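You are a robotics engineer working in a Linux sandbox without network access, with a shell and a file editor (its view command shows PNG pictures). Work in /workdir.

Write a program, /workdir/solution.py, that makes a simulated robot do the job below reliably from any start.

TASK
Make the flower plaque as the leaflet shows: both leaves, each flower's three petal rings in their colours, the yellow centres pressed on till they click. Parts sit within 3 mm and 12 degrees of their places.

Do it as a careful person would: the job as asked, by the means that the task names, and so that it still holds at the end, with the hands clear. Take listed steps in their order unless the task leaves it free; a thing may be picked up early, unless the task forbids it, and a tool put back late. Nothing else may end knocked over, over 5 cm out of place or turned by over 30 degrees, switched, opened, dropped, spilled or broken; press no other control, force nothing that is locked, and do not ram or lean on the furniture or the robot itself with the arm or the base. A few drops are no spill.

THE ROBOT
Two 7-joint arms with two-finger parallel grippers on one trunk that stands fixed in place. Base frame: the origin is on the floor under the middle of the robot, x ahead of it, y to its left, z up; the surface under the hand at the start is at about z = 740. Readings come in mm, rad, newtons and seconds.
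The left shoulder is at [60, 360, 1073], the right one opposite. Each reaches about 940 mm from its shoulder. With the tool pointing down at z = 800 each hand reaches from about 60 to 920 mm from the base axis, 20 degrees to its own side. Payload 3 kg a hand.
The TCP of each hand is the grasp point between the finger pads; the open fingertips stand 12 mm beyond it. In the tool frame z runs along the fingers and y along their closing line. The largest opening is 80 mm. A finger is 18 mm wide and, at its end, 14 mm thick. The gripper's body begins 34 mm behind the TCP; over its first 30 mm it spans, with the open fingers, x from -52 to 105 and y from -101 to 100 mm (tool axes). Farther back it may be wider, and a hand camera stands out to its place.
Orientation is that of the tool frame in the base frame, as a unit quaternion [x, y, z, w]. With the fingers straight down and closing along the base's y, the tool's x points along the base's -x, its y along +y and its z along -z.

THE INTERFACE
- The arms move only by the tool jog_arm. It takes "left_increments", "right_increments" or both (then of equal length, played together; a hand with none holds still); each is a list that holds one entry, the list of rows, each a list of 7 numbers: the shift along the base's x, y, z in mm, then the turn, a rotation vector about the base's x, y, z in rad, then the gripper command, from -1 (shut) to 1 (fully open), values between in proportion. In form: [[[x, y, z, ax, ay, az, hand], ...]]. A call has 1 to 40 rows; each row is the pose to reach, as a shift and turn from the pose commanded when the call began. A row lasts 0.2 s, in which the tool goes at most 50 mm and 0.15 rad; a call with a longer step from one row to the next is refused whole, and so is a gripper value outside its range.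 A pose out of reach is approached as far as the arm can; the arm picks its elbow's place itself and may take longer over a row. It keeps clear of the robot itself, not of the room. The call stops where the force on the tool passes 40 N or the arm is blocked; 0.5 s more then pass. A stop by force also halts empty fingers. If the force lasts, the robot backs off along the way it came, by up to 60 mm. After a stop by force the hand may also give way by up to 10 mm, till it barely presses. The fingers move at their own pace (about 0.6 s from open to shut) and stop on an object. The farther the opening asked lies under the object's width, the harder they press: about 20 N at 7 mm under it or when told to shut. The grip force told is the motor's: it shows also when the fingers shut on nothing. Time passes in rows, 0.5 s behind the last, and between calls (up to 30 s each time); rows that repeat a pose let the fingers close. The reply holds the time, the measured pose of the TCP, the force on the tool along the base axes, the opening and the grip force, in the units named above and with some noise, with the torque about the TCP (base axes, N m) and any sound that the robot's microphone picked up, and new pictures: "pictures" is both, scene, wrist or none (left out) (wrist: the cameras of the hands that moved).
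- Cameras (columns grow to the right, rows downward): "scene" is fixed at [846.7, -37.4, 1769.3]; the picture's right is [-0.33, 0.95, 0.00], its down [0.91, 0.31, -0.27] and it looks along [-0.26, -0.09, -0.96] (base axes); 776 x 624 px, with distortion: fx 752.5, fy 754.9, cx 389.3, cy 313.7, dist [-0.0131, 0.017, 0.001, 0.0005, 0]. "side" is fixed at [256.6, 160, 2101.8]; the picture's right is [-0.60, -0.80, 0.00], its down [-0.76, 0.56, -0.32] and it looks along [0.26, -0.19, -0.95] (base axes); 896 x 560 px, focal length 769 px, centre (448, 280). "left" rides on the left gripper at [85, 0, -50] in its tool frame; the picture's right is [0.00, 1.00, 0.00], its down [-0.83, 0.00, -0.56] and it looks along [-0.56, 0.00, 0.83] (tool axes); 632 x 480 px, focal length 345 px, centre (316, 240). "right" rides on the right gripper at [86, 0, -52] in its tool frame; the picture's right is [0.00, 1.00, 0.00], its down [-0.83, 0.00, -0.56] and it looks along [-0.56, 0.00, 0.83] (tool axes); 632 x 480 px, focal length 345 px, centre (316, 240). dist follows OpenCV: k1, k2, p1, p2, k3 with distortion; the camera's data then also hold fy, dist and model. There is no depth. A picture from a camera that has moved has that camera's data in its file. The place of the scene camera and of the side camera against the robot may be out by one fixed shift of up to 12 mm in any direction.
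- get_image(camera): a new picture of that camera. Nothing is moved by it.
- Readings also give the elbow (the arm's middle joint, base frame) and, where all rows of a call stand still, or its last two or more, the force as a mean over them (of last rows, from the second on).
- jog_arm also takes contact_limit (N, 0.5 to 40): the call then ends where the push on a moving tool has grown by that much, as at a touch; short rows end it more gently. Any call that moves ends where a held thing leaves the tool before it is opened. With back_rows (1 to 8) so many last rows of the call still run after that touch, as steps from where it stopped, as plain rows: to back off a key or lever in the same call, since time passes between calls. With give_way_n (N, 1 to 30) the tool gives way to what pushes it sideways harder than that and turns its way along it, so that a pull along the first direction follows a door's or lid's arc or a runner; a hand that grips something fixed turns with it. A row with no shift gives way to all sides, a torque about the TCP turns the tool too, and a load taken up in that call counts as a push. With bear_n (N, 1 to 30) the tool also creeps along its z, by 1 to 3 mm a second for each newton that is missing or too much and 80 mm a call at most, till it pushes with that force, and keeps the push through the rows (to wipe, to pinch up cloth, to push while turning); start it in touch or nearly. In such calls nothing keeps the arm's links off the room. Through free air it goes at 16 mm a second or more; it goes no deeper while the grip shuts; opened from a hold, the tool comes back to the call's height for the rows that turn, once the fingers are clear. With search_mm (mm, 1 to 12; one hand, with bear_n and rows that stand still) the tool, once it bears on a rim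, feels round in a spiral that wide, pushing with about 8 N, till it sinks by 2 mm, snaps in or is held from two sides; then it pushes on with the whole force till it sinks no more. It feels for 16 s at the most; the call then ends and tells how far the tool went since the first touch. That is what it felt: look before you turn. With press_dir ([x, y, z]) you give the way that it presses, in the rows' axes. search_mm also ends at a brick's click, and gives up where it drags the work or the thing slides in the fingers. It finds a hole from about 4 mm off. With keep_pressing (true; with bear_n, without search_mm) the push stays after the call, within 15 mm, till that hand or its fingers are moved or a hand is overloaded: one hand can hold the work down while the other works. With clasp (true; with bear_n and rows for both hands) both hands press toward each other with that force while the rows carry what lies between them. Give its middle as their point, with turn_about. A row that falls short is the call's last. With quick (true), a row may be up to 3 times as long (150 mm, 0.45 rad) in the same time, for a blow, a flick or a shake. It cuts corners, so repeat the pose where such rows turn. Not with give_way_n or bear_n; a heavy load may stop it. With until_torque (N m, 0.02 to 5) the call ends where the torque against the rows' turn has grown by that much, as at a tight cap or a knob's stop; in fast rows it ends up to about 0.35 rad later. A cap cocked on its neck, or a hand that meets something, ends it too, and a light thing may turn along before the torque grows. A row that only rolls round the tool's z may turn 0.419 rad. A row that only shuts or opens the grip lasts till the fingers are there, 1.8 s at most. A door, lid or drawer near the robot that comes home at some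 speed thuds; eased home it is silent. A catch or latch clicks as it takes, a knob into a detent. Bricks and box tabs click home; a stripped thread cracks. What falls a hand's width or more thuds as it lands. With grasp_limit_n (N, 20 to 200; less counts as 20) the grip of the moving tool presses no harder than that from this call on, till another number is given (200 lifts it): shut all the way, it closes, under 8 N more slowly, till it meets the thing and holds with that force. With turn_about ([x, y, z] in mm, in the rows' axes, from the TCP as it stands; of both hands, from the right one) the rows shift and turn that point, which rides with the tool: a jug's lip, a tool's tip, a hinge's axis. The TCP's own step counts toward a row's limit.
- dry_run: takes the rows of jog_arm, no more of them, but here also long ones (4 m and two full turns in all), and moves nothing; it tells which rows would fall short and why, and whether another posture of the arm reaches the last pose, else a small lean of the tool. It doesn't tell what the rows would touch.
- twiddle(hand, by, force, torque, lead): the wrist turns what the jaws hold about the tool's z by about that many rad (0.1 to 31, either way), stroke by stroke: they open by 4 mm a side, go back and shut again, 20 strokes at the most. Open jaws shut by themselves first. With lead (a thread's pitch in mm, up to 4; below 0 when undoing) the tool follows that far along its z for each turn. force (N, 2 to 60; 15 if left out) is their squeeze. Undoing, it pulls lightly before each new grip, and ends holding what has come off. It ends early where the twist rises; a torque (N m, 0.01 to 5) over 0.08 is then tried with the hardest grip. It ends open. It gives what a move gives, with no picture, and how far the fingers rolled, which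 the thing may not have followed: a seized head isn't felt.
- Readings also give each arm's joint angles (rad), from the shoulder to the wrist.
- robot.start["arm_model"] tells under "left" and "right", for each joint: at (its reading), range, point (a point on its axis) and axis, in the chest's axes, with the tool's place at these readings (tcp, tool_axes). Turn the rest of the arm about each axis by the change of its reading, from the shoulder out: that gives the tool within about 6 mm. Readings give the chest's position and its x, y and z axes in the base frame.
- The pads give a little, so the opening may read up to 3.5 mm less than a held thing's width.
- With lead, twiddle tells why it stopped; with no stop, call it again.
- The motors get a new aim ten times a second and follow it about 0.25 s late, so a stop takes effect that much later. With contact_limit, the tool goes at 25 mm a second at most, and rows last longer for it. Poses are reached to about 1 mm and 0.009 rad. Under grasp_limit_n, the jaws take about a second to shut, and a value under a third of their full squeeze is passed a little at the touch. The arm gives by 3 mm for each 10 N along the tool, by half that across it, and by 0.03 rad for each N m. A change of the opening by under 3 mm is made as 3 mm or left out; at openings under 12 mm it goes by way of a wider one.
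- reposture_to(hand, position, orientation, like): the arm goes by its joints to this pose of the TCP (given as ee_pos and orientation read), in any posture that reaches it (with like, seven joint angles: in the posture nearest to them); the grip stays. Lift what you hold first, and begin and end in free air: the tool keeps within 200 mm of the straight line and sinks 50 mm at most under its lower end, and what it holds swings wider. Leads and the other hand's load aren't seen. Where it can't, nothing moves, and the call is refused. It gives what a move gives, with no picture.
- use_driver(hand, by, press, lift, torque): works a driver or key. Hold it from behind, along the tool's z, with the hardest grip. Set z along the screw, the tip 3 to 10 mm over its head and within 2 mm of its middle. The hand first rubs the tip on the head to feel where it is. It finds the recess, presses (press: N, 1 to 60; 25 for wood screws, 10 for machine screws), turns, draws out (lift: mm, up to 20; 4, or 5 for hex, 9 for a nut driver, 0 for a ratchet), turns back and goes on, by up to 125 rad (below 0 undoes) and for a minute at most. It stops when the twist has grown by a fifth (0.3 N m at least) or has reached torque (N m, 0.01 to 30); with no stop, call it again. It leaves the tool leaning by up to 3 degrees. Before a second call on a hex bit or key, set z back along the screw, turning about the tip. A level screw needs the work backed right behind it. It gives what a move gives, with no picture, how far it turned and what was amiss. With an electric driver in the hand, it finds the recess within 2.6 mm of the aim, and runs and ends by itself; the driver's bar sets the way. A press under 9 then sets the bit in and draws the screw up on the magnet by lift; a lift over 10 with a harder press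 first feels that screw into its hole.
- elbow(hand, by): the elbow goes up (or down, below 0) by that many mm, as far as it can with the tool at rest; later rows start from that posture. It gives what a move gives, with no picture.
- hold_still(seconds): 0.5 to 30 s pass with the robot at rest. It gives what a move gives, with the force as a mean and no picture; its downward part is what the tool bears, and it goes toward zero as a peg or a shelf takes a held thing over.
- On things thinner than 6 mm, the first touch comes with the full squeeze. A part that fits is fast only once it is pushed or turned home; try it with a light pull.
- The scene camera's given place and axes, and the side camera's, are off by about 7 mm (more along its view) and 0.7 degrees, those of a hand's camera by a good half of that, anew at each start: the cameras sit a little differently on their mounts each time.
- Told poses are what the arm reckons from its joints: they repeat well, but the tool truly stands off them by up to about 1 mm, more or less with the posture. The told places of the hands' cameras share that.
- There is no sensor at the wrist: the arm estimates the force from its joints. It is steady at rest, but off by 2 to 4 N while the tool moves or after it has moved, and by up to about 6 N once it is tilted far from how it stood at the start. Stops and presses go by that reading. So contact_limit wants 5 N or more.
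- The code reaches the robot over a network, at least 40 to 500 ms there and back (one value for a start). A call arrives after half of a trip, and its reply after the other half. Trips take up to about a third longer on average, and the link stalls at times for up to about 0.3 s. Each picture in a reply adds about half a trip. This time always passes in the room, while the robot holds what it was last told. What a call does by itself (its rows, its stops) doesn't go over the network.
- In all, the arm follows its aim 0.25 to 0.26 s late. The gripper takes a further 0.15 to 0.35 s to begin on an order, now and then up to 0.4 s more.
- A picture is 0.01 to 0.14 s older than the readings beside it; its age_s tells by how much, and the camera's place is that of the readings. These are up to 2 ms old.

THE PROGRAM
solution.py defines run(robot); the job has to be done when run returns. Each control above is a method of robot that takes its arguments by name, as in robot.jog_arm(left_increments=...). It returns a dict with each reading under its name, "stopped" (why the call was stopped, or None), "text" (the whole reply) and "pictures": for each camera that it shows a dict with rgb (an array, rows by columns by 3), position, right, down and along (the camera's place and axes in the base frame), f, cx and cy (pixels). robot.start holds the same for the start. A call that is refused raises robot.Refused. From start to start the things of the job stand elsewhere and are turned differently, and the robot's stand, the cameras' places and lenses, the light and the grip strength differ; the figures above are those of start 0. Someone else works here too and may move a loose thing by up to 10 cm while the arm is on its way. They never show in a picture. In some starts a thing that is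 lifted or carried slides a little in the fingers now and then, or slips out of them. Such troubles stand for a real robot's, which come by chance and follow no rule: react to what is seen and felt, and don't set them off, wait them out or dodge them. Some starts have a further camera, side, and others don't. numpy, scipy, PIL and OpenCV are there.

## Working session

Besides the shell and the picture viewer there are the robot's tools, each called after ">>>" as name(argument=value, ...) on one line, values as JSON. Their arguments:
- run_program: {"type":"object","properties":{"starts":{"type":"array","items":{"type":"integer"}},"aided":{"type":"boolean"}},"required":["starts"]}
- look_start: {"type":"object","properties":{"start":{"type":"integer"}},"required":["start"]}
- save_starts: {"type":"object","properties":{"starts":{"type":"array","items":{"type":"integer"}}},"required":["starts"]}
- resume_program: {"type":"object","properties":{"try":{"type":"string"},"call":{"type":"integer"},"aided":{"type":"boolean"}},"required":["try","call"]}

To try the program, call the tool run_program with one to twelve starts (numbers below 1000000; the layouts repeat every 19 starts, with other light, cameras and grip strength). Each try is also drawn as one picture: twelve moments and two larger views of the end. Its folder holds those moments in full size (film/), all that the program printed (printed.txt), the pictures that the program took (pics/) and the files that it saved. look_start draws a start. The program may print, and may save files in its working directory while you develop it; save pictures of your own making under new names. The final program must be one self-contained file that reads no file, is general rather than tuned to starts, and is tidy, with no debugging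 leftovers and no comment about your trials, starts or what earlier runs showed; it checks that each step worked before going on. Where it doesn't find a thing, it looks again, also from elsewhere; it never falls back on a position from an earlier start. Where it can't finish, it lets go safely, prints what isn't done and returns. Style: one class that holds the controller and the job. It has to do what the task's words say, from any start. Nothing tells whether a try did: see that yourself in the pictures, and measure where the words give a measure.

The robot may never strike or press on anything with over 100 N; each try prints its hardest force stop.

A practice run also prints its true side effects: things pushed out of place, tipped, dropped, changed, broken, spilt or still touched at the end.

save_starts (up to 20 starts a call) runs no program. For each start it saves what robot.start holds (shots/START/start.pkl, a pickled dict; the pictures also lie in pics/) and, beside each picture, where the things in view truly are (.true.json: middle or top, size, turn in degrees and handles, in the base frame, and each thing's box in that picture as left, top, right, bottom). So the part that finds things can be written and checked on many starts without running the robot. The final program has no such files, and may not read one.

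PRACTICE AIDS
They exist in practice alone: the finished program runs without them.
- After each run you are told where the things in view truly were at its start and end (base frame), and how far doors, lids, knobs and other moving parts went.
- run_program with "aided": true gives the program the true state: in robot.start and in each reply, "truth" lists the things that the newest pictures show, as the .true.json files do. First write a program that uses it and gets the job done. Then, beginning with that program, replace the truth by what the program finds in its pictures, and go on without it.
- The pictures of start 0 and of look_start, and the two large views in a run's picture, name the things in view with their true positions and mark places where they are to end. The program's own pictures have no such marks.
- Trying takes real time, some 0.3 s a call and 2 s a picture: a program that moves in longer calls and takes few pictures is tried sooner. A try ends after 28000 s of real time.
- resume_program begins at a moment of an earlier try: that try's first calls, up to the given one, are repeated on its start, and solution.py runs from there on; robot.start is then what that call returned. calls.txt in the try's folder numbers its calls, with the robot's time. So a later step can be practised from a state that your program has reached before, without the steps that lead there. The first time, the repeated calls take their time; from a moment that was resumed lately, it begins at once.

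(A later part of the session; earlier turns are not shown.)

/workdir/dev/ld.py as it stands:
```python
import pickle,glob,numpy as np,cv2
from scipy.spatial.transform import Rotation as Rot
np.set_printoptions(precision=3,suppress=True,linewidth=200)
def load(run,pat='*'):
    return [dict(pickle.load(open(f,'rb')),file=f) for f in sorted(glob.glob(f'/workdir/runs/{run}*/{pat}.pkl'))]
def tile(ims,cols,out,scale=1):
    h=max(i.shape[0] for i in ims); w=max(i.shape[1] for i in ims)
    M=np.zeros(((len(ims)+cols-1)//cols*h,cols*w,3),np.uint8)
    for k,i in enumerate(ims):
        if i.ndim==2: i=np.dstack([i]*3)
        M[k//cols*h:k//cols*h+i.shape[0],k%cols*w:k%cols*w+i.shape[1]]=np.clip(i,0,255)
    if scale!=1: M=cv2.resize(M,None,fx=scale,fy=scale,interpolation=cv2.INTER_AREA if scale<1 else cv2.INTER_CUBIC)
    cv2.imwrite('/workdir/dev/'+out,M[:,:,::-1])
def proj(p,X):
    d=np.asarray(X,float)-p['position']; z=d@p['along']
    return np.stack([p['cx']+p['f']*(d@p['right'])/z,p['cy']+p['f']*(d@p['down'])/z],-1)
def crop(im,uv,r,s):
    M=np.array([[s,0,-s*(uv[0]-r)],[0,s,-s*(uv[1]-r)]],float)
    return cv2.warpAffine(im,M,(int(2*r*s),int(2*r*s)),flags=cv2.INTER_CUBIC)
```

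>>> run_program(starts=[0], aided=true)

```text
start 0: the program ran to its end; ended at 222 s after 135 calls; force stops 0; side effects: none; picture: runs/006_start0/film.png
truly, at the start (base frame, mm): die-cut leaf middle [768.0, -75.0, 757.0], turned -87.0 degrees; die-cut leaf middle [768.0, -185.0, 757.0], turned -94.0 degrees; large pink petal ring middle [676.0, -397.0, 754.0], turned -3.0 degrees; large cream petal ring middle [763.0, 155.0, 754.0], turned -6.0 degrees; large purple petal ring middle [726.0, 41.0, 754.0], turned 172.0 degrees; medium cream petal ring middle [529.0, -85.0, 750.0], turned 110.0 degrees; medium purple petal ring middle [642.0, -322.0, 753.0], turned 55.0 degrees; medium pink petal ring middle [785.0, -396.0, 753.0], turned -58.0 degrees; small purple petal ring middle [814.0, -270.0, 752.0], turned 113.0 degrees; small pink petal ring middle [526.0, 42.0, 746.0], turned 160.0 degrees; small cream petal ring middle [608.0, -402.0, 752.0], turned -4.0 degrees; flower centre middle [577.0, -273.0, 755.0], turned -2.0 degrees; flower centre middle [547.0, 166.0, 755.0], turned -32.0 degrees; flower centre middle [619.0, 75.0, 755.0], turned -161.0 degrees; tag-shaped plaque middle [663.0, -130.0, 765.0], turned -90.0 degrees; flower project board middle [675.0, -130.0, 748.0], turned -90.0 degrees
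truly, at the end (base frame, mm): die-cut leaf middle [768.0, -75.0, 757.0], turned -87.0 degrees; die-cut leaf middle [768.0, -185.0, 757.0], turned -94.0 degrees; large pink petal ring middle [648.0, -63.0, 766.0], turned 30.0 degrees; large cream petal ring middle [763.0, 155.0, 754.0], turned -6.0 degrees; large purple petal ring middle [726.0, 41.0, 754.0], turned 172.0 degrees; medium cream petal ring middle [529.0, -85.0, 750.0], turned 110.0 degrees; medium purple petal ring middle [648.0, -63.0, 770.0], turned 59.0 degrees; medium pink petal ring middle [785.0, -396.0, 753.0], turned -58.0 degrees; small purple petal ring middle [814.0, -270.0, 752.0], turned 113.0 degrees; small pink petal ring middle [526.0, 42.0, 746.0], turned 160.0 degrees; small cream petal ring middle [648.0, -63.0, 774.0], turned 29.0 degrees; flower centre middle [648.0, -63.0, 783.0], turned -2.0 degrees; flower centre middle [547.0, 166.0, 755.0], turned -32.0 degrees; flower centre middle [619.0, 75.0, 755.0], turned -161.0 degrees; tag-shaped plaque middle [662.0, -129.0, 765.0], turned -90.0 degrees; flower project board middle [675.0, -130.0, 748.0], turned -90.0 degrees
 -64.0, 783.0], 'size': [14.0, 14.0, 15.0], 'yaw': -2.0, 'tilt': 0, 'foot_top_z': [775.0, 790.0]}]
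210.1 right press [649.4 -63.9 795.1] err [0.  0.1 8. ] [0.   0.   0.11] F [0.8, 0.2, 0.1] op 12.8 19.9 stopped in row 7 (right hand): the force on the tool changed by as much as was asked; the commanded pose now lies on the row's line, as far along as the tool got ["stopped in row 7 (right hand): the force on the tool changed by as much as was asked; the commanded pose now lies on the row's line, as far along as the tool got"]
bottom z 775.1 dict_keys(['stopped', 'text', 't', 'left_ee_pos', 'left_orientation', 'left_ft_force', 'left_ft_torque', 'left_opening', 'left_gripper_force', 'left_joint angles', 'left_elbow', 'right_ee_pos', 'right_orientation', 'right_ft_force', 'right_ft_torque', 'right_opening', 'right_gripper_force', 'right_joint angles', 'right_elbow', "right joints allow a turn about the tool's z of", 'chest position', 'chest axes', 'stopped in row 7 (right hand)', 'truth', 'pictures']) [{'name': 'flower centre', 'centre': [649.0, -64.0, 783.0], 'size': [14.0, 14.0, 15.0], 'yaw': -2.0, 'tilt': 0, 'foot_top_z': [775.0, 790.0]}]
214.0 right press [649.4 -63.8 795.1] err [0.  0.1 8. ] [0. 0. 0.] F [0.7, -0.1, 0.4] op 12.8 20.0 stopped in row 8 (right hand): the force on the tool changed by as much as was asked; the commanded pose now lies on the row's line, as far along as the tool got ["stopped in row 8 (right hand): the force on the tool changed by as much as was asked; the commanded pose now lies on the row's line, as far along as the tool got"]
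bottom z 775.1 dict_keys(['stopped', 'text', 't', 'left_ee_pos', 'left_orientation', 'left_ft_force', 'left_ft_torque', 'left_opening', 'left_gripper_force', 'left_joint angles', 'left_elbow', 'right_ee_pos', 'right_orientation', 'right_ft_force', 'right_ft_torque', 'right_opening', 'right_gripper_force', 'right_joint angles', 'right_elbow', "right joints allow a turn about the tool's z of", 'chest position', 'chest axes', 'stopped in row 8 (right hand)', 'truth', 'pictures']) [{'name': 'flower centre', 'centre': [649.0, -64.0, 783.0], 'size': [14.0, 14.0, 15.0], 'yaw': -2.0, 'tilt': 0, 'foot_top_z': [775.0, 790.0]}]
216.9 right  [649.  -64.3 802.5] err [-0.4 -0.5 -0.6] [-0.11 -0.11  0.  ] F [0.3, -0.3, -1.9] op 12.8 19.5  
219.2 right grip [649.  -64.2 803.3]  F [-0.5, -0.2, 0.2] op 24.0 0.0  
220.7 right done [648.7 -64.6 847.5] err [-0.3 -0.4 -0.8] [ 0.   -0.11  0.  ] F [0.1, -0.1, 0.4] op 24.0 0.1
```

```bash
cd /workdir; cut -c1-230 runs/006_start0/printed.txt | head -62
```

```text
3.0 left  [560.2 129.4 850.3] err [ 0.2 -0.6  0.3] [ 0.11  0.08 -0.16] F [0.8, -2.5, -0.9] op 80.0 0.1  
7.2 right fine1 [ 675.9 -396.9  767.3] err [-0.1  0.1  0.3] [ 0.11 -0.23 -0.21] F [0.7, -0.5, -0.5] op 66.0 0.1  
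9.5 right grip [ 675.9 -396.9  767.5]  F [0.8, -0.4, -0.3] op 51.2 16.0  
offset (0, 0)
21.3 right fine4 [649.  -63.6 805. ] err [0.  0.4 0.5] [-0.14  0.08 -0.09] F [0.8, -0.8, -0.1] op 51.2 16.3  
25.7 right ins [648.7 -64.  781.4] err [-0.3 -0.4 -0.1] [-0.03  0.11  0.11] F [0.2, 0.1, 1.1] op 51.2 16.1  
bottom z 761.9 [{'name': 'large pink petal ring', 'centre': [649.0, -64.0, 768.0], 'size': [56.0, 52.0, 11.0], 'yaw': 30.0, 'tilt': 0, 'foot_top_z': [762.0, 774.0]}]
offset (0, 1)
30.3 right fine1 [648.9 -62.8 804.5] err [-0.1  0.2  0. ] [-0.14  0.08 -0.09] F [-0.1, 0.2, -0.3] op 51.2 16.3  
34.6 right ins [648.7 -63.  781.1] err [-0.2 -0.2 -0.4] [0.   0.   0.11] F [0.0, -0.4, 0.9] op 51.2 16.1  
bottom z 761.6 [{'name': 'large pink petal ring', 'centre': [649.0, -63.0, 767.0], 'size': [56.0, 52.0, 11.0], 'yaw': 30.0, 'tilt': 0, 'foot_top_z': [761.0, 773.0]}]
offset (0, 1.6)
44.8 right fine4 [648.5 -62.1 804.4] err [-0.5  0.3 -0.1] [ 0.27  0.31 -0.09] F [0.7, 0.0, -0.1] op 51.2 15.9  
47.4 right ins [648.6 -62.3 801.5] err [ 0.1 -0.2 20. ] [0. 0. 0.] F [0.1, -0.4, 0.8] op 51.2 16.6 stopped in row 4 (right hand): the force on the tool changed by as much as was asked; the commanded pose now lies on the row's line
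bottom z 782.0 [{'name': 'large pink petal ring', 'centre': [649.0, -62.0, 788.0], 'size': [56.0, 52.0, 11.0], 'yaw': 30.0, 'tilt': 0, 'foot_top_z': [782.0, 794.0]}]
offset (0, -1.6)
51.2 right fine1 [649.1 -65.8 804.8] err [ 0.1 -0.2  0.3] [-0.02 -0.36 -0.09] F [0.7, 0.3, -0.3] op 51.2 16.4  
55.5 right ins [648.9 -65.6 781.5] err [-0.2  0.2  0. ] [0. 0. 0.] F [-0.6, -0.3, 0.2] op 51.2 16.3  
bottom z 762.0 [{'name': 'large pink petal ring', 'centre': [649.0, -65.0, 768.0], 'size': [56.0, 52.0, 11.0], 'yaw': 30.0, 'tilt': 0, 'foot_top_z': [762.0, 773.0]}]
offset (0, 2.4)
65.7 right fine4 [649.  -62.2 804.1] err [ 0.  -0.6 -0.4] [-0.17  0.19 -0.09] F [0.1, 0.0, -0.3] op 51.2 16.4  
68.1 right ins [648.8 -62.3 801.6] err [-0.2 -0.1 20.1] [0. 0. 0.] F [-0.3, 0.2, 0.4] op 51.2 16.4 stopped in row 3 (right hand): the force on the tool changed by as much as was asked; the commanded pose now lies on the row's line
bottom z 782.1 [{'name': 'large pink petal ring', 'centre': [649.0, -62.0, 788.0], 'size': [56.0, 52.0, 11.0], 'yaw': 30.0, 'tilt': 0, 'foot_top_z': [782.0, 794.0]}]
offset (0, 0)
77.6 right fine4 [648.4 -64.1 805.1] err [-0.6 -0.1  0.6] [ 0.25 -0.05 -0.2 ] F [-0.3, -0.6, 0.8] op 51.2 16.6  
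82.0 right ins [648.3 -64.6 781.1] err [-0.1 -0.5 -0.4] [-0.11 -0.03 -0.  ] F [-0.1, -1.3, 0.3] op 51.2 16.0  
bottom z 761.6 [{'name': 'large pink petal ring', 'centre': [649.0, -64.0, 767.0], 'size': [56.0, 52.0, 11.0], 'yaw': 30.0, 'tilt': 0, 'foot_top_z': [762.0, 773.0]}]
85.2 right seat [648.6 -64.3 779.3] err [0.3 0.3 2.8] [0. 0. 0.] F [-1.1, -1.5, 4.5] op 51.2 16.2  
bottom z 759.8
88.0 right grip [648.6 -64.4 779.3]  F [0.2, -0.7, 0.3] op 60.0 0.1  
89.6 right done [648.1 -63.9 821.8] err [-0.5  0.5 -2.5] [0.11 0.03 0.  ] F [1.0, 0.1, 0.1] op 60.0 0.0  
[{'name': 'large pink petal ring', 'centre': [649.0, -64.0, 766.0], 'size': [56.0, 52.0, 11.0], 'yaw': 30.0, 'tilt': 0, 'foot_top_z': [760.0, 771.0]}]
95.2 right fine1 [ 642.1 -321.9  766. ] err [0.1 0.1 0. ] [-0.12 -0.11  0.07] F [0.8, -0.5, 0.3] op 55.2 0.1  
97.4 right grip [ 642.2 -322.   766.2]  F [0.7, -0.5, 0.3] op 40.0 16.3  
offset (0, 0)
109.0 right fine4 [648.5 -64.6 803.9] err [-0.5 -0.6  0.7] [0.11 0.11 0.11] F [0.2, -0.9, -0.3] op 40.0 16.6  
112.9 right ins [648.6 -64.3 784.4] err [ 0.1  0.3 -0.3] [0. 0. 0.] F [-1.2, 0.4, 0.1] op 40.0 16.4  
bottom z 766.1999999999999 [{'name': 'medium purple petal ring', 'centre': [649.0, -64.0, 772.0], 'size': [44.0, 41.0, 10.0], 'yaw': 60.0, 'tilt': 1, 'foot_top_z': [766.0, 777.0]}]
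115.9 right seat [648.5 -64.2 783.4] err [-0.1  0.1  3.7] [0. 0. 0.] F [-1.3, 0.8, 1.3] op 40.0 16.4 stopped in row 5 (right hand): the force on the tool changed by as much as was asked; the commanded pose now lies on the row's li
bottom z 765.1999999999999
118.3 right grip [648.5 -64.2 783.5]  F [-1.2, 0.9, 0.8] op 49.2 0.1  
119.9 right done [648.5 -64.3 828.7] err [ 0.  -0.1  0.2] [0. 0. 0.] F [-0.2, -1.5, -0.3] op 49.2 0.1  
[{'name': 'medium purple petal ring', 'centre': [649.0, -64.0, 770.0], 'size': [44.0, 41.0, 10.0], 'yaw': 60.0, 'tilt': 0, 'foot_top_z': [765.0, 775.0]}]
125.7 right fine1 [ 607.9 -402.1  764.6] err [-0.1 -0.1  0.6] [ 0.13  0.34 -0.13] F [-0.3, -0.8, -0.1] op 45.2 0.0  
127.9 right grip [ 607.9 -402.2  764.5]  F [-0.3, -0.8, -0.1] op 30.0 19.9  
offset (0, 0)
138.5 right fine4 [648.9 -64.1 801.8] err [-0.1 -0.1  0.3] [ 0.38  0.34 -0.09] F [-0.3, -0.2, 0.0] op 30.0 19.9  
142.0 right ins [649.2 -64.6 787. ] err [ 0.3 -0.5 -0.5] [-0.11 -0.03  0.  ] F [-0.9, -0.5, 1.8] op 30.0 19.3  
bottom z 770.5 [{'name': 'small cream petal ring', 'centre': [649.0, -64.0, 776.0], 'size': [33.0, 31.0, 8.0], 'yaw': 30.0, 'tilt': 1, 'foot_top_z': [771.0, 780.0]}]
145.0 right seat [649.2 -64.5 787. ] err [0.  0.1 4.5] [0. 0. 0.] F [-0.3, -0.5, 1.6] op 30.0 19.3 stopped in row 5 (right hand): the force on the tool changed by as much as was asked; the commanded pose now lies on the row's line
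bottom z 770.5
147.2 right grip [649.3 -64.5 787.1]  F [-0.2, -0.4, 0.9] op 39.2 0.2  
148.8 right done [648.7 -64.2 832.2] err [-0.6  0.3  0.1] [0. 0. 0.] F [-0.4, 0.8, -0.1] op 39.2 0.1  
[{'name': 'small cream petal ring', 'centre': [649.0, -64.0, 774.0], 'size': [33.0, 31.0, 8.0], 'yaw': 30.0, 'tilt': 0, 'foot_top_z': [770.0, 778.0]}]
154.1 right fine1 [ 577.  -273.2  767.9] err [ 0.  -0.2 -0.1] [-0.23  0.23 -0.23] F [1.3, -0.7, 0.2] op 30.0 0.0  
156.5 right grip [ 577.  -273.2  768. ]  F [1.4, -0.7, 0.2] op 12.8 20.5  
offset (0, 2.4)
167.6 right fine4 [649.2 -61.  804.7] err [ 0.2  0.6 -0.3] [-0.11 -0.11 -0.23] F [0.7, -0.6, -0.2] op 12.8 19.5  
170.3 right ins [649.1 -60.8 802.1] err [-0.1  0.2 12.1] [0. 0. 0.] F [0.7, -0.4, 0.2] op 12.8 20.2 stopped in row 5 (right hand): the force on the tool changed by as much as was asked; the commanded pose now lies on the row's lin
bottom z 782.1
offset (0, 1.6)
179.7 right fine4 [649.7 -62.  805. ] err [0.7 0.4 0. ] [ 0.11 -0.11  0.23] F [-0.3, 0.0, 0.5] op 12.8 20.4  
```

```bash
cd /workdir; sed 's/; the commanded pose.*//' runs/006_start0/printed.txt | tail -n +63 | grep -v dict_keys | cut -c1-200 | head -14; cd dev; python3 - <<'E'
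from ld import *
ims=[]
for d in load('006','*L')[-9:]:
    p=d['pictures']['left']; ims.append(crop(p['rgb'],proj(p,[649,-64,778]),60,3))
for d in [load('006','*hover')[k] for k in (0,6,7,11)]+load('006','*done')[-2:]:
    p=d['pictures']['right']; ims.append(crop(p['rgb'],proj(p,[649,-64,778]),120,1.5))
tile(ims,5,'m1.png')
E
```

```text
182.3 right ins [649.8 -61.9 802.2] err [ 0.1  0.1 12.2] [-0.    0.11  0.  ] F [-0.7, 0.4, 0.7] op 12.8 20.2 stopped in row 4 (right hand): the force on the tool changed by as much as was asked
bottom z 782.2
offset (0, 1)
187.5 right fine2 [649.1 -63.2 805.2] err [ 0.1 -0.2  0.2] [ 0.11 -0.11  0.34] F [1.8, 0.1, 0.3] op 12.8 19.7  
190.4 right ins [648.8 -63.7 800.6] err [-0.3 -0.5 10.6] [0. 0. 0.] F [-0.1, -0.4, 0.5] op 12.8 19.9 stopped in row 6 (right hand): the force on the tool changed by as much as was asked
bottom z 780.6
offset (0, 0)
199.9 right fine4 [649.1 -64.6 805.5] err [ 0.1 -0.6  0.5] [0.   0.23 0.11] F [1.0, -1.1, -1.0] op 12.8 20.5  
203.4 right ins [648.9 -64.4 796.5] err [-0.2  0.2  6.5] [0. 0. 0.] F [0.8, 0.5, 0.6] op 12.8 20.2 stopped in row 8 (right hand): the force on the tool changed by as much as was asked
bottom z 776.5
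206.8 right press [649.4 -64.  795.1] err [0.5 0.4 6.6] [0. 0. 0.] F [0.7, -0.4, 0.2] op 12.8 19.6 stopped in row 7 (right hand): the force on the tool changed by as much as was asked
210.1 right press [649.4 -63.9 795.1] err [0.  0.1 8. ] [0.   0.   0.11] F [0.8, 0.2, 0.1] op 12.8 19.9 stopped in row 7 (right hand): the force on the tool changed by as much as was asked
214.0 right press [649.4 -63.8 795.1] err [0.  0.1 8. ] [0. 0. 0.] F [0.7, -0.1, 0.4] op 12.8 20.0 stopped in row 8 (right hand): the force on the tool changed by as much as was asked
216.9 right  [649.  -64.3 802.5] err [-0.4 -0.5 -0.6] [-0.11 -0.11  0.  ] F [0.3, -0.3, -1.9] op 12.8 19.5  
```

View /workdir/dev/m1.png

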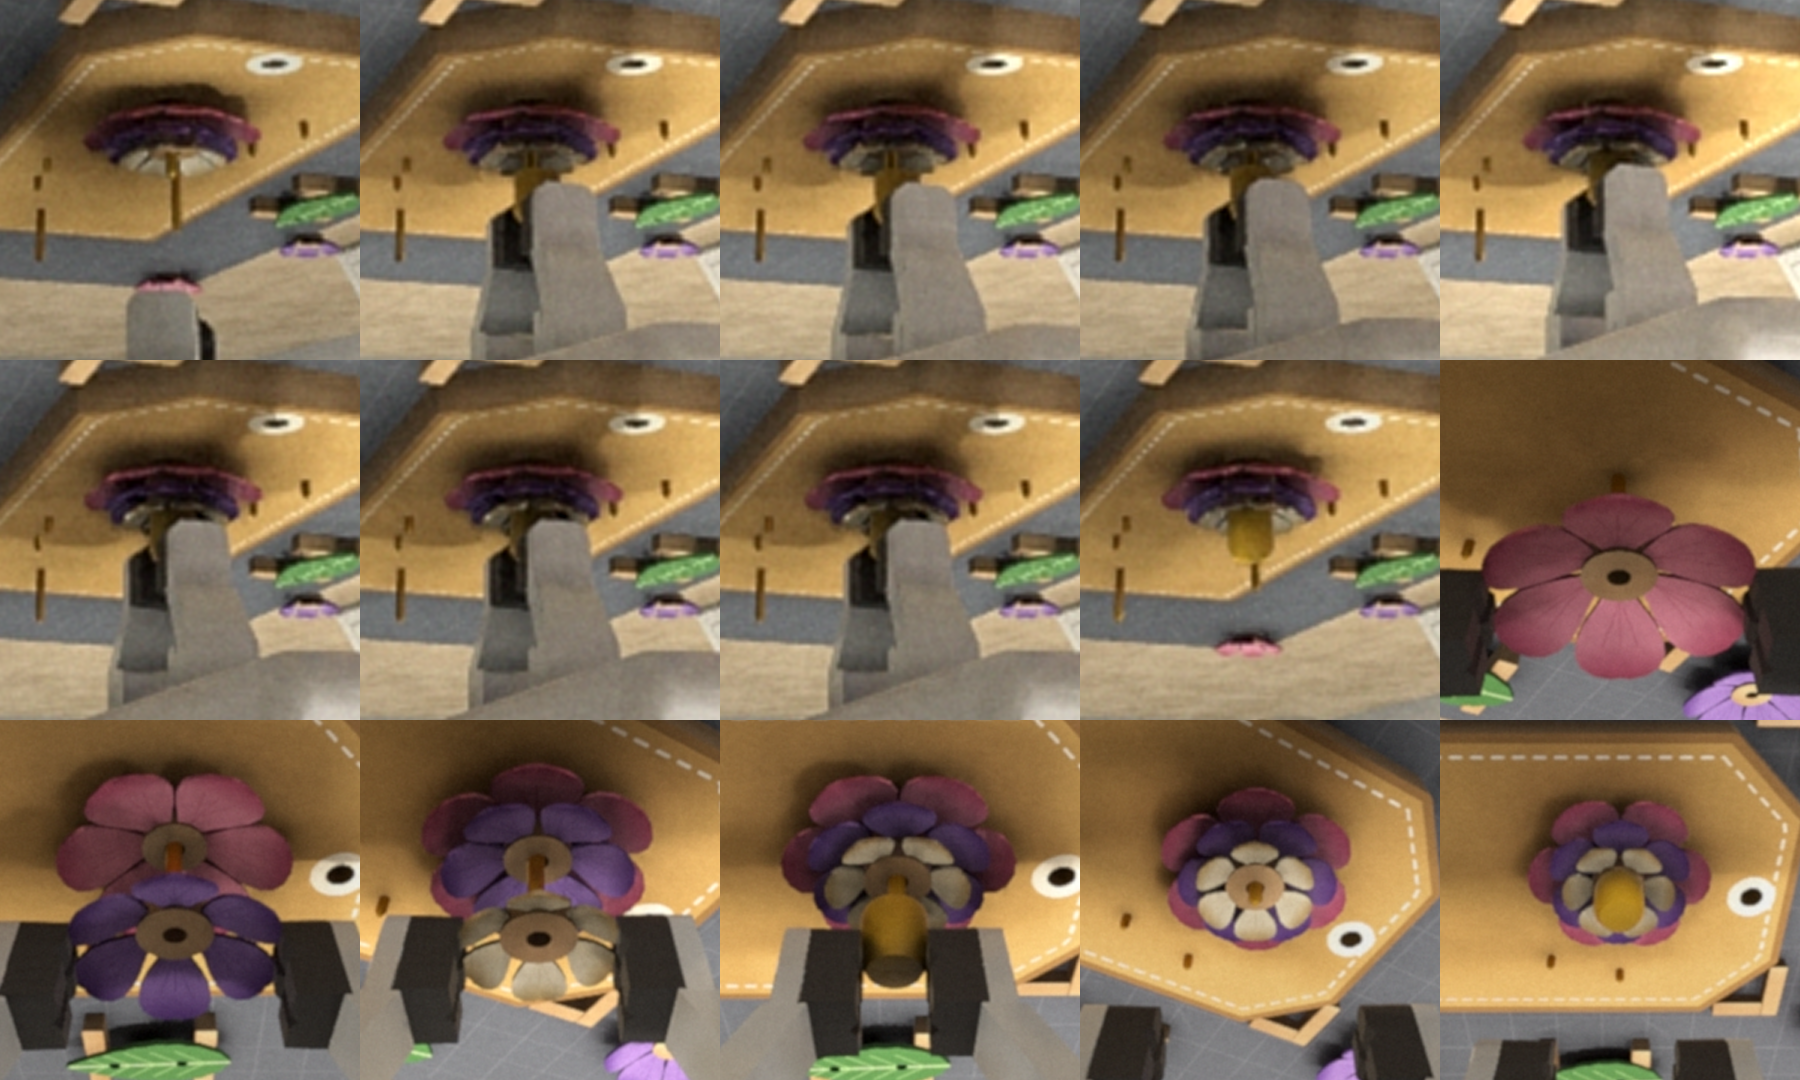

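```bash
cd /workdir; grep -il -E "click|sound|heard" runs/006_start0/*.txt; cd dev; python3 - <<'E'
from ld import *
for d in load('006','*press')+load('006','*ins')[-2:]:
    print([l for l in d['text'].split('\n') if not l.startswith(('left','chest','right_j','right_e','right_o','right j'))])
E
tail -22 ../runs/006_start0/calls.txt | tr '\n' ';'
```

```text
runs/006_start0/printed.txt
['t: 206.8', 'right_ft_force: [0.7, -0.4, 0.2]', 'right_ft_torque: [-0.17, 0.0, 0.15]', 'right_gripper_force: 19.6', 'heard: snap', "stopped in row 7 (right hand): the force on the tool changed by as much as was asked; the commanded pose now lies on the row's line, as far along as the tool got"]
['t: 210.1', 'right_ft_force: [0.8, 0.2, 0.1]', 'right_ft_torque: [-0.22, 0.0, 0.16]', 'right_gripper_force: 19.9', "stopped in row 7 (right hand): the force on the tool changed by as much as was asked; the commanded pose now lies on the row's line, as far along as the tool got"]
['t: 214.0', 'right_ft_force: [0.7, -0.1, 0.4]', 'right_ft_torque: [-0.16, -0.05, 0.22]', 'right_gripper_force: 20.0', "stopped in row 8 (right hand): the force on the tool changed by as much as was asked; the commanded pose now lies on the row's line, as far along as the tool got"]
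['t: 190.4', 'right_ft_force: [-0.1, -0.4, 0.5]', 'right_ft_torque: [-0.09, -0.06, 0.04]', 'right_gripper_force: 19.9', "stopped in row 6 (right hand): the force on the tool changed by as much as was asked; the commanded pose now lies on the row's line, as far along as the tool got"]
['t: 203.4', 'right_ft_force: [0.8, 0.5, 0.6]', 'right_ft_torque: [-0.12, -0.1, -0.03]', 'right_gripper_force: 20.2', "stopped in row 8 (right hand): the force on the tool changed by as much as was asked; the commanded pose now lies on the row's line, as far along as the tool got"]
114 188.0 s get_image;115 190.4 s jog_arm;116 191.1 s get_image;117 192.9 s jog_arm;118 194.4 s jog_arm;119 195.8 s jog_arm;120 197.2 s jog_arm;121 198.5 s jog_arm;122 199.9 s jog_arm;123 200.4 s get_image;124 203.4 s jog_arm;125 204.1 s get_image;126 206.8 s jog_arm;127 207.5 s get_image;128 210.1 s jog_arm;129 211.0 s get_image;130 214.0 s jog_arm;131 214.7 s get_image;132 216.9 s jog_arm;133 219.2 s jog_arm;134 220.7 s jog_arm;135 221.5 s get_image;
```

```bash
cd /workdir/dev; cat >> ld.py <<'E'
import json,os
def shot(s):
    d=pickle.load(open(f'/workdir/shots/{s}/start.pkl','rb')); T={}
    for c in d['pictures']:
        for t in json.load(open(f'/workdir/shots/{s}/pics/000_{c}.true.json'))['things']:
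            T[(t['name'],tuple(t['centre']))]=t
    return d,list(T.values())
SHOTS=sorted(int(s) for s in os.listdir('/workdir/shots'))
E
python3 - <<'E'
from ld import *
ims=[]
for s in SHOTS:
    d,T=shot(s)
    for t in T:
        if ('cream' in t['name'] or 'centre' in t['name']) and (t['tilt'] or t['centre'][2]<751):
            for h in('left','right'):
                p=d['pictures'][h]; uv=proj(p,t['centre'])
                if 25<uv[0]<607 and 25<uv[1]<330:
                    im=crop(p['rgb'],uv,40,2.3); cv2.putText(im,f"{s}{h[0]} {t['tilt']}",(2,14),0,0.5,(0,0,255)); ims.append(im)
tile(ims,10,'m1.png')
# leaflet panel per start from the side camera
ims=[]
for s in SHOTS[:19]+[1003,5005]:
    d,T=shot(s); B=np.array([t for t in T if 'board' in t['name']][0]['centre'])
    best=None
    for c in('side','scene','right'):
        p=d['pictures'][c]
        a,b=np.meshgrid(np.arange(200,-200,-.7),np.arange(215,-15,-.7))
        X=np.dstack([B[0]+190+b*0.42,B[1]+a,740+b*0.906]); uv=proj(p,X).astype('f')
        im=cv2.remap(p['rgb'],uv[...,0],uv[...,1],cv2.INTER_CUBIC); sc=((im[...,0].astype(int)-im[...,2])>50).mean()*(c!='right')
        if best is None or (c=='scene' and s in(3,11,15,18) and 0): best=im
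    ims.append(best)
tile(ims,4,'m2.png',0.85)
E
```

```text
(no output)
```

View /workdir/dev/m1.png

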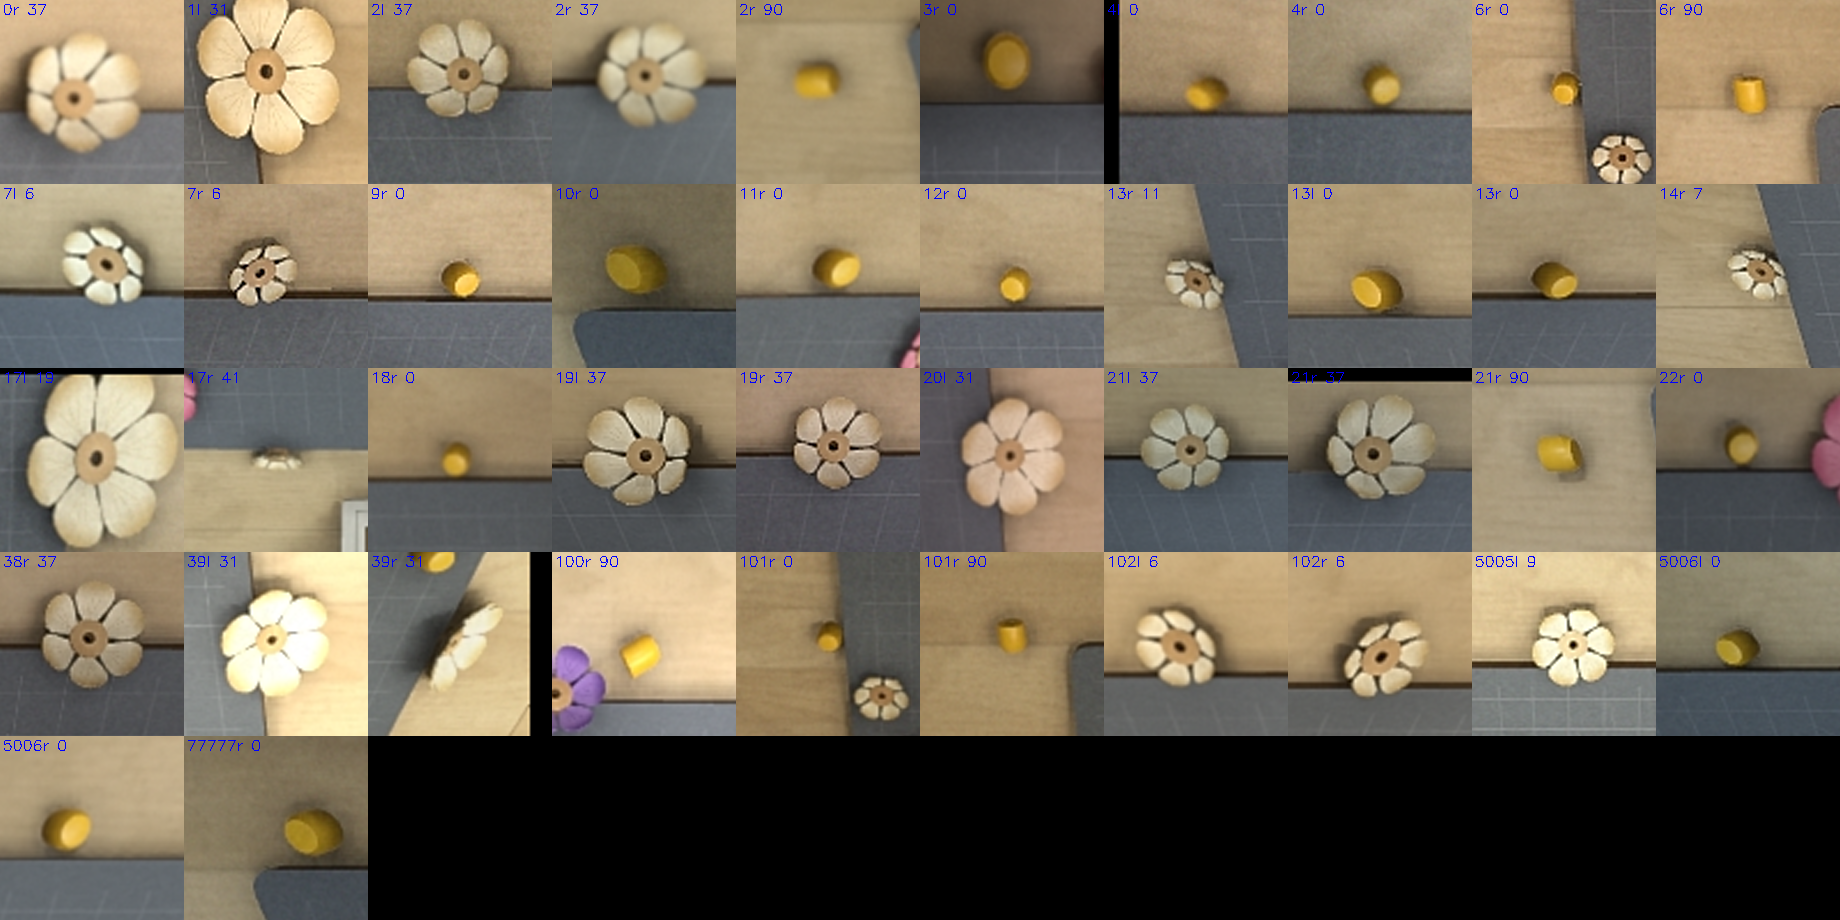

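View /workdir/dev/m2.png

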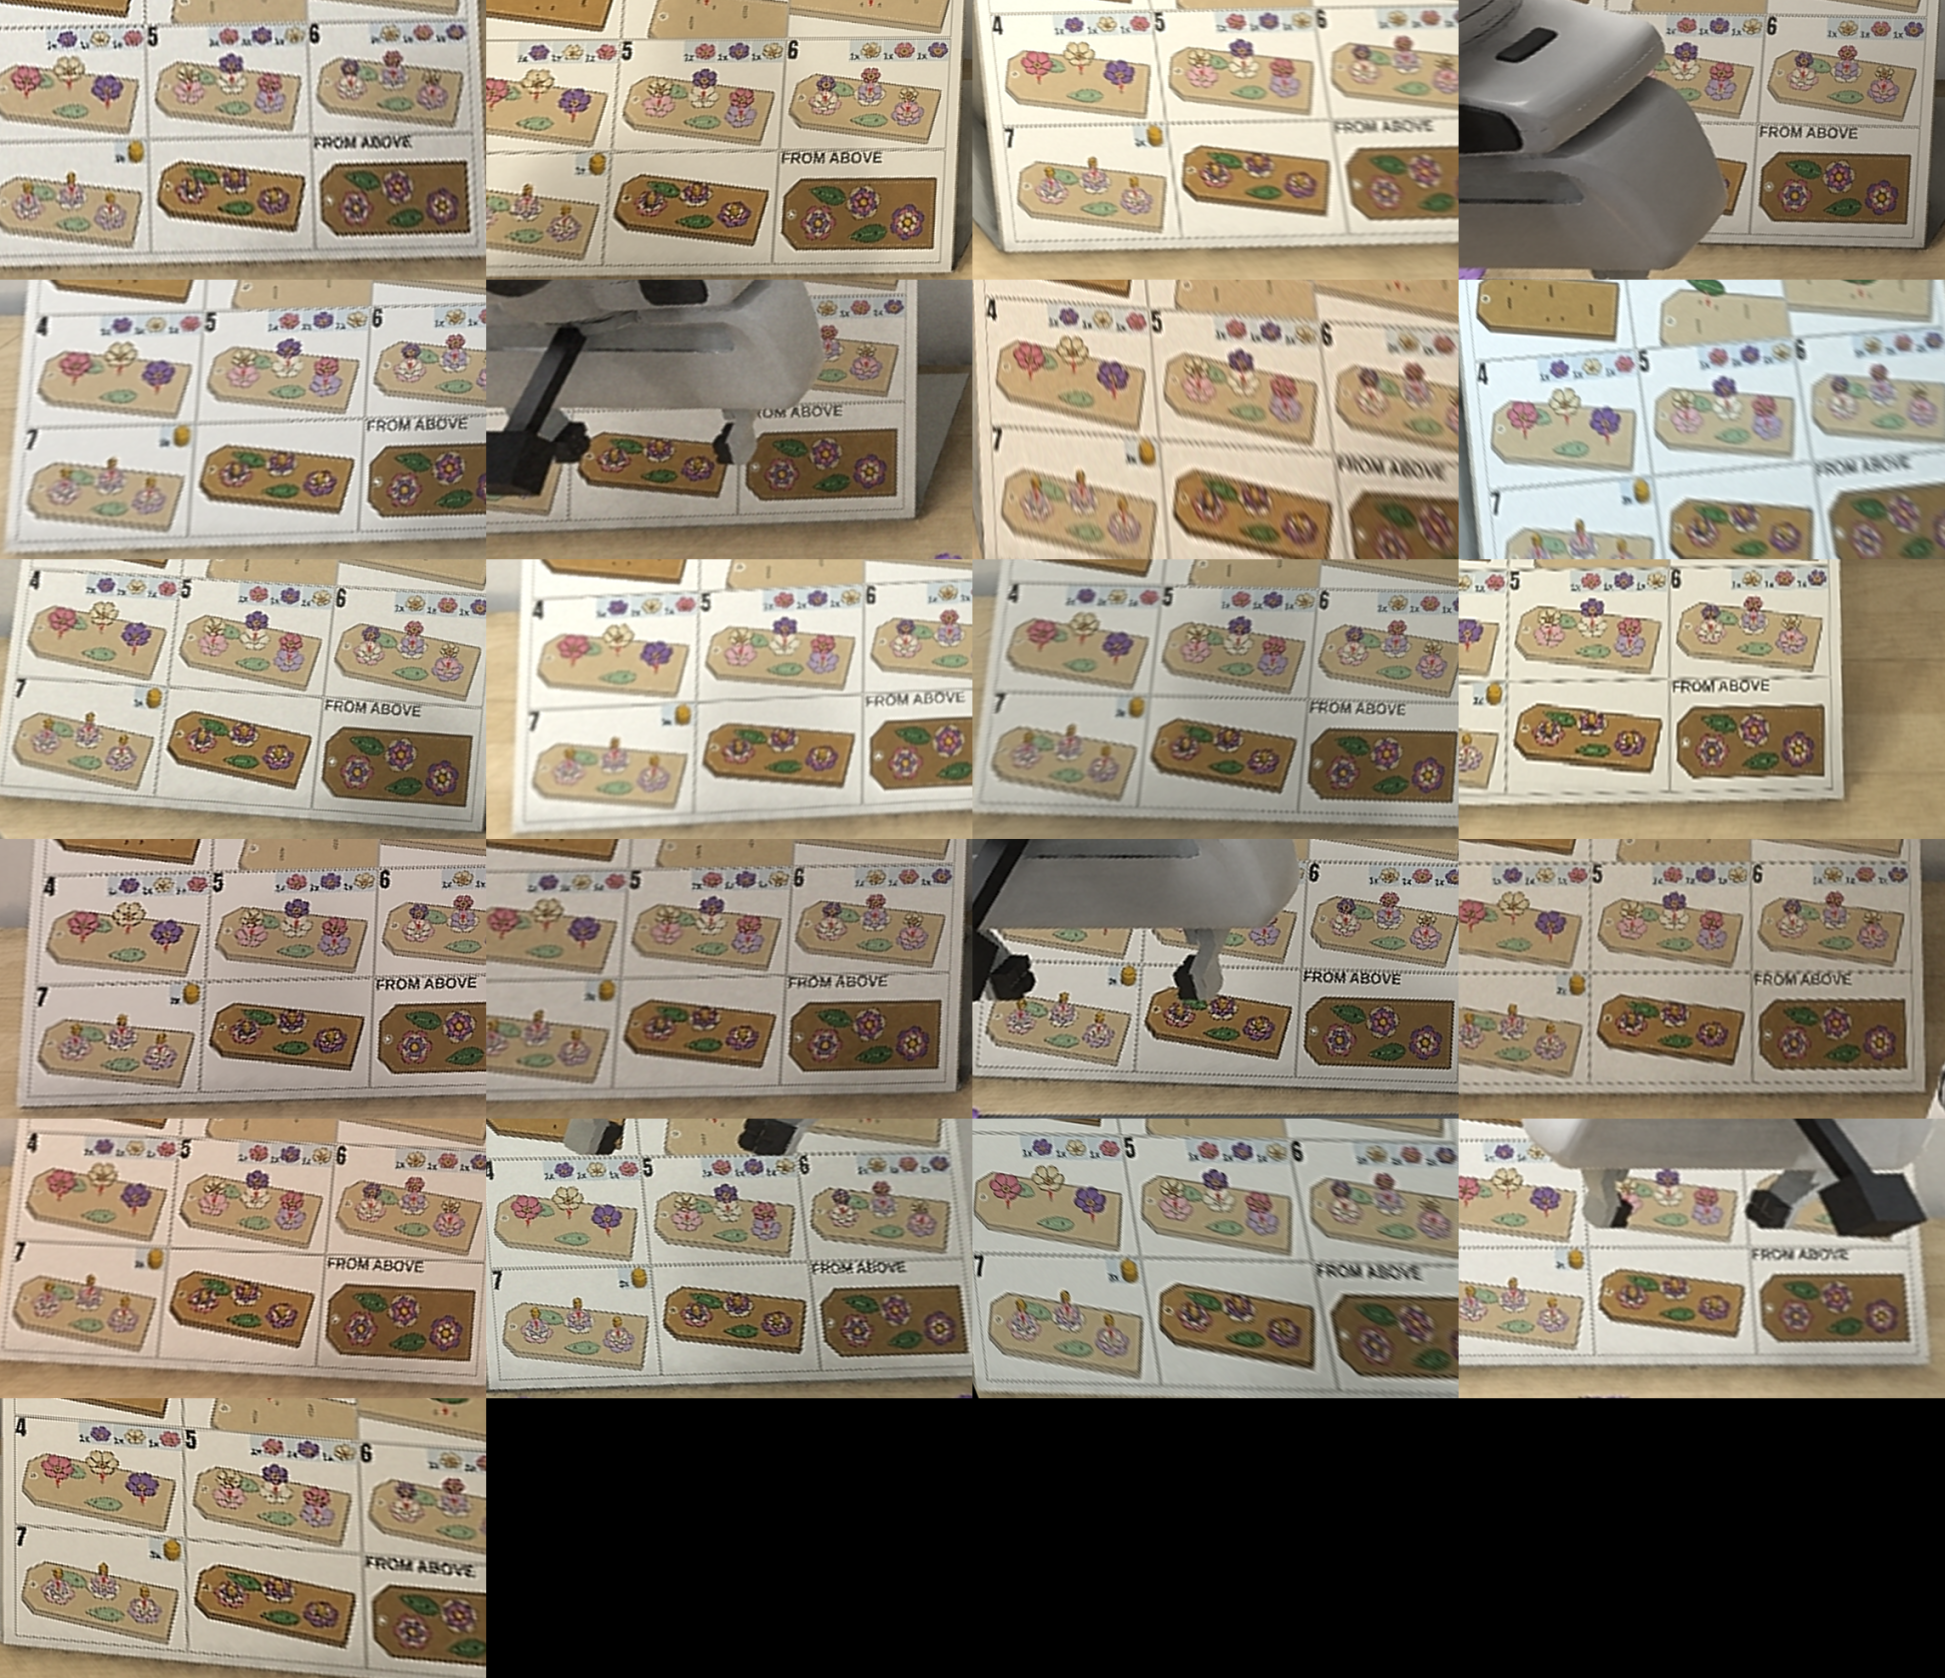

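```bash
cd /workdir/dev; python3 - <<'E'
from ld import *
from scipy.optimize import least_squares
# leaflet plane from matched features in two hand pictures
a=load('002','lf0')[0]['pictures']['right']; b=load('002','lf2')[0]['pictures']['right']
S=cv2.SIFT_create(); ka,da=S.detectAndCompute(a['rgb'],None); kb,db=S.detectAndCompute(b['rgb'],None)
m=[x for x,y in cv2.BFMatcher().knnMatch(da,db,k=2) if x.distance<0.75*y.distance]
A=np.array([ka[x.queryIdx].pt for x in m]); B=np.array([kb[x.trainIdx].pt for x in m]); k=A[:,1]>170; A,B=A[k],B[k]
H,k=cv2.findHomography(A,B,cv2.RANSAC,1); k=k.ravel()>0; A,B=A[k],B[k]
def ray(p,u): return p['along']+(u[0]-316)/345.3*p['right']+(u[1]-240)/345.3*p['down']
P=[]
for u,v in zip(A,B):
    t=np.linalg.lstsq(np.c_[ray(a,u),-ray(b,v)],b['position']-a['position'],rcond=None)[0]; P.append(a['position']+t[0]*ray(a,u))
P=np.array(P); c=P.mean(0); n=np.linalg.svd(P-c)[2][2]; print(len(P),c,n,'lean from vertical',np.degrees(np.arcsin(abs(n[2]))),'x at table',c[0]+(c[2]-740)*n[2]/n[0])
for u in [(87,166),(576,160)]:
    r=ray(a,u); print(a['position']+r*((c-a['position'])@n)/(r@n))
p=shot(0)[0]['pictures']['side']
for u in [(206,120),(415,0),(289,248),(464,130)]:
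    r=p['along']+(u[0]-448)/p['f']*p['right']+(u[1]-280)/p['f']*p['down']; print(u,p['position']+r*((c-p['position'])@n)/(r@n))
ims=[]
for s in range(19):
    d,T=shot(s); B=np.array([t for t in T if 'board' in t['name']][0]['centre'])
    p=d['pictures']['side' if s not in(3,5,14) else 'scene']
    y,x=np.meshgrid(np.arange(300,-300,-1.3),np.arange(260,110,-1.3))
    uv=proj(p,np.dstack([B[0]+x,B[1]+y,740+0*x])).astype('f'); im=cv2.remap(p['rgb'],uv[...,0],uv[...,1],cv2.INTER_CUBIC)
    for xx in(160,180,200): im[int((260-xx)/1.3),::6]=(255,0,0)
    ims.append(im)
tile(ims,4,'m1.png')
d=load('005','*fing')[0]; p=d['pictures']['left']; im=cv2.resize(p['rgb'],None,fx=1.5,fy=1.5); t=np.array(d['readings']['right_ee_pos'])
for x in range(-60,141,20):
    for z in range(-20,161,20): cv2.circle(im,tuple((proj(p,t+[-x,0,z])*1.5).astype(int)),2,(255,0,0) if x and z else (0,0,255),-1)
d=load('005','*fing')[1]; p=d['pictures']['left']; im2=cv2.resize(p['rgb'],None,fx=1.5,fy=1.5); t=np.array(d['readings']['right_ee_pos'])
for x in range(-120,121,20):
    for z in range(-20,161,20): cv2.circle(im2,tuple((proj(p,t+[-x,0,z])*1.5).astype(int)),2,(255,0,0) if x and z else (0,0,255),-1)
tile([im[120:,100:750],im2[120:,150:800]],2,'m2.png')
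E
```

```text
108 [ 906.378 -181.594  813.576] [ 0.859 -0.005 -0.512] lean from vertical 30.777448337431125 x at table 862.5557604930162
[ 864.629 -326.547  744.973]
[864.076  91.422 739.745]
(206, 120) [1016.162   89.817  995.111]
(415, 0) [1009.448 -325.85   988.114]
(289, 248) [861.404  88.638 735.287]
(464, 130) [ 863.091 -328.882  742.413]
```

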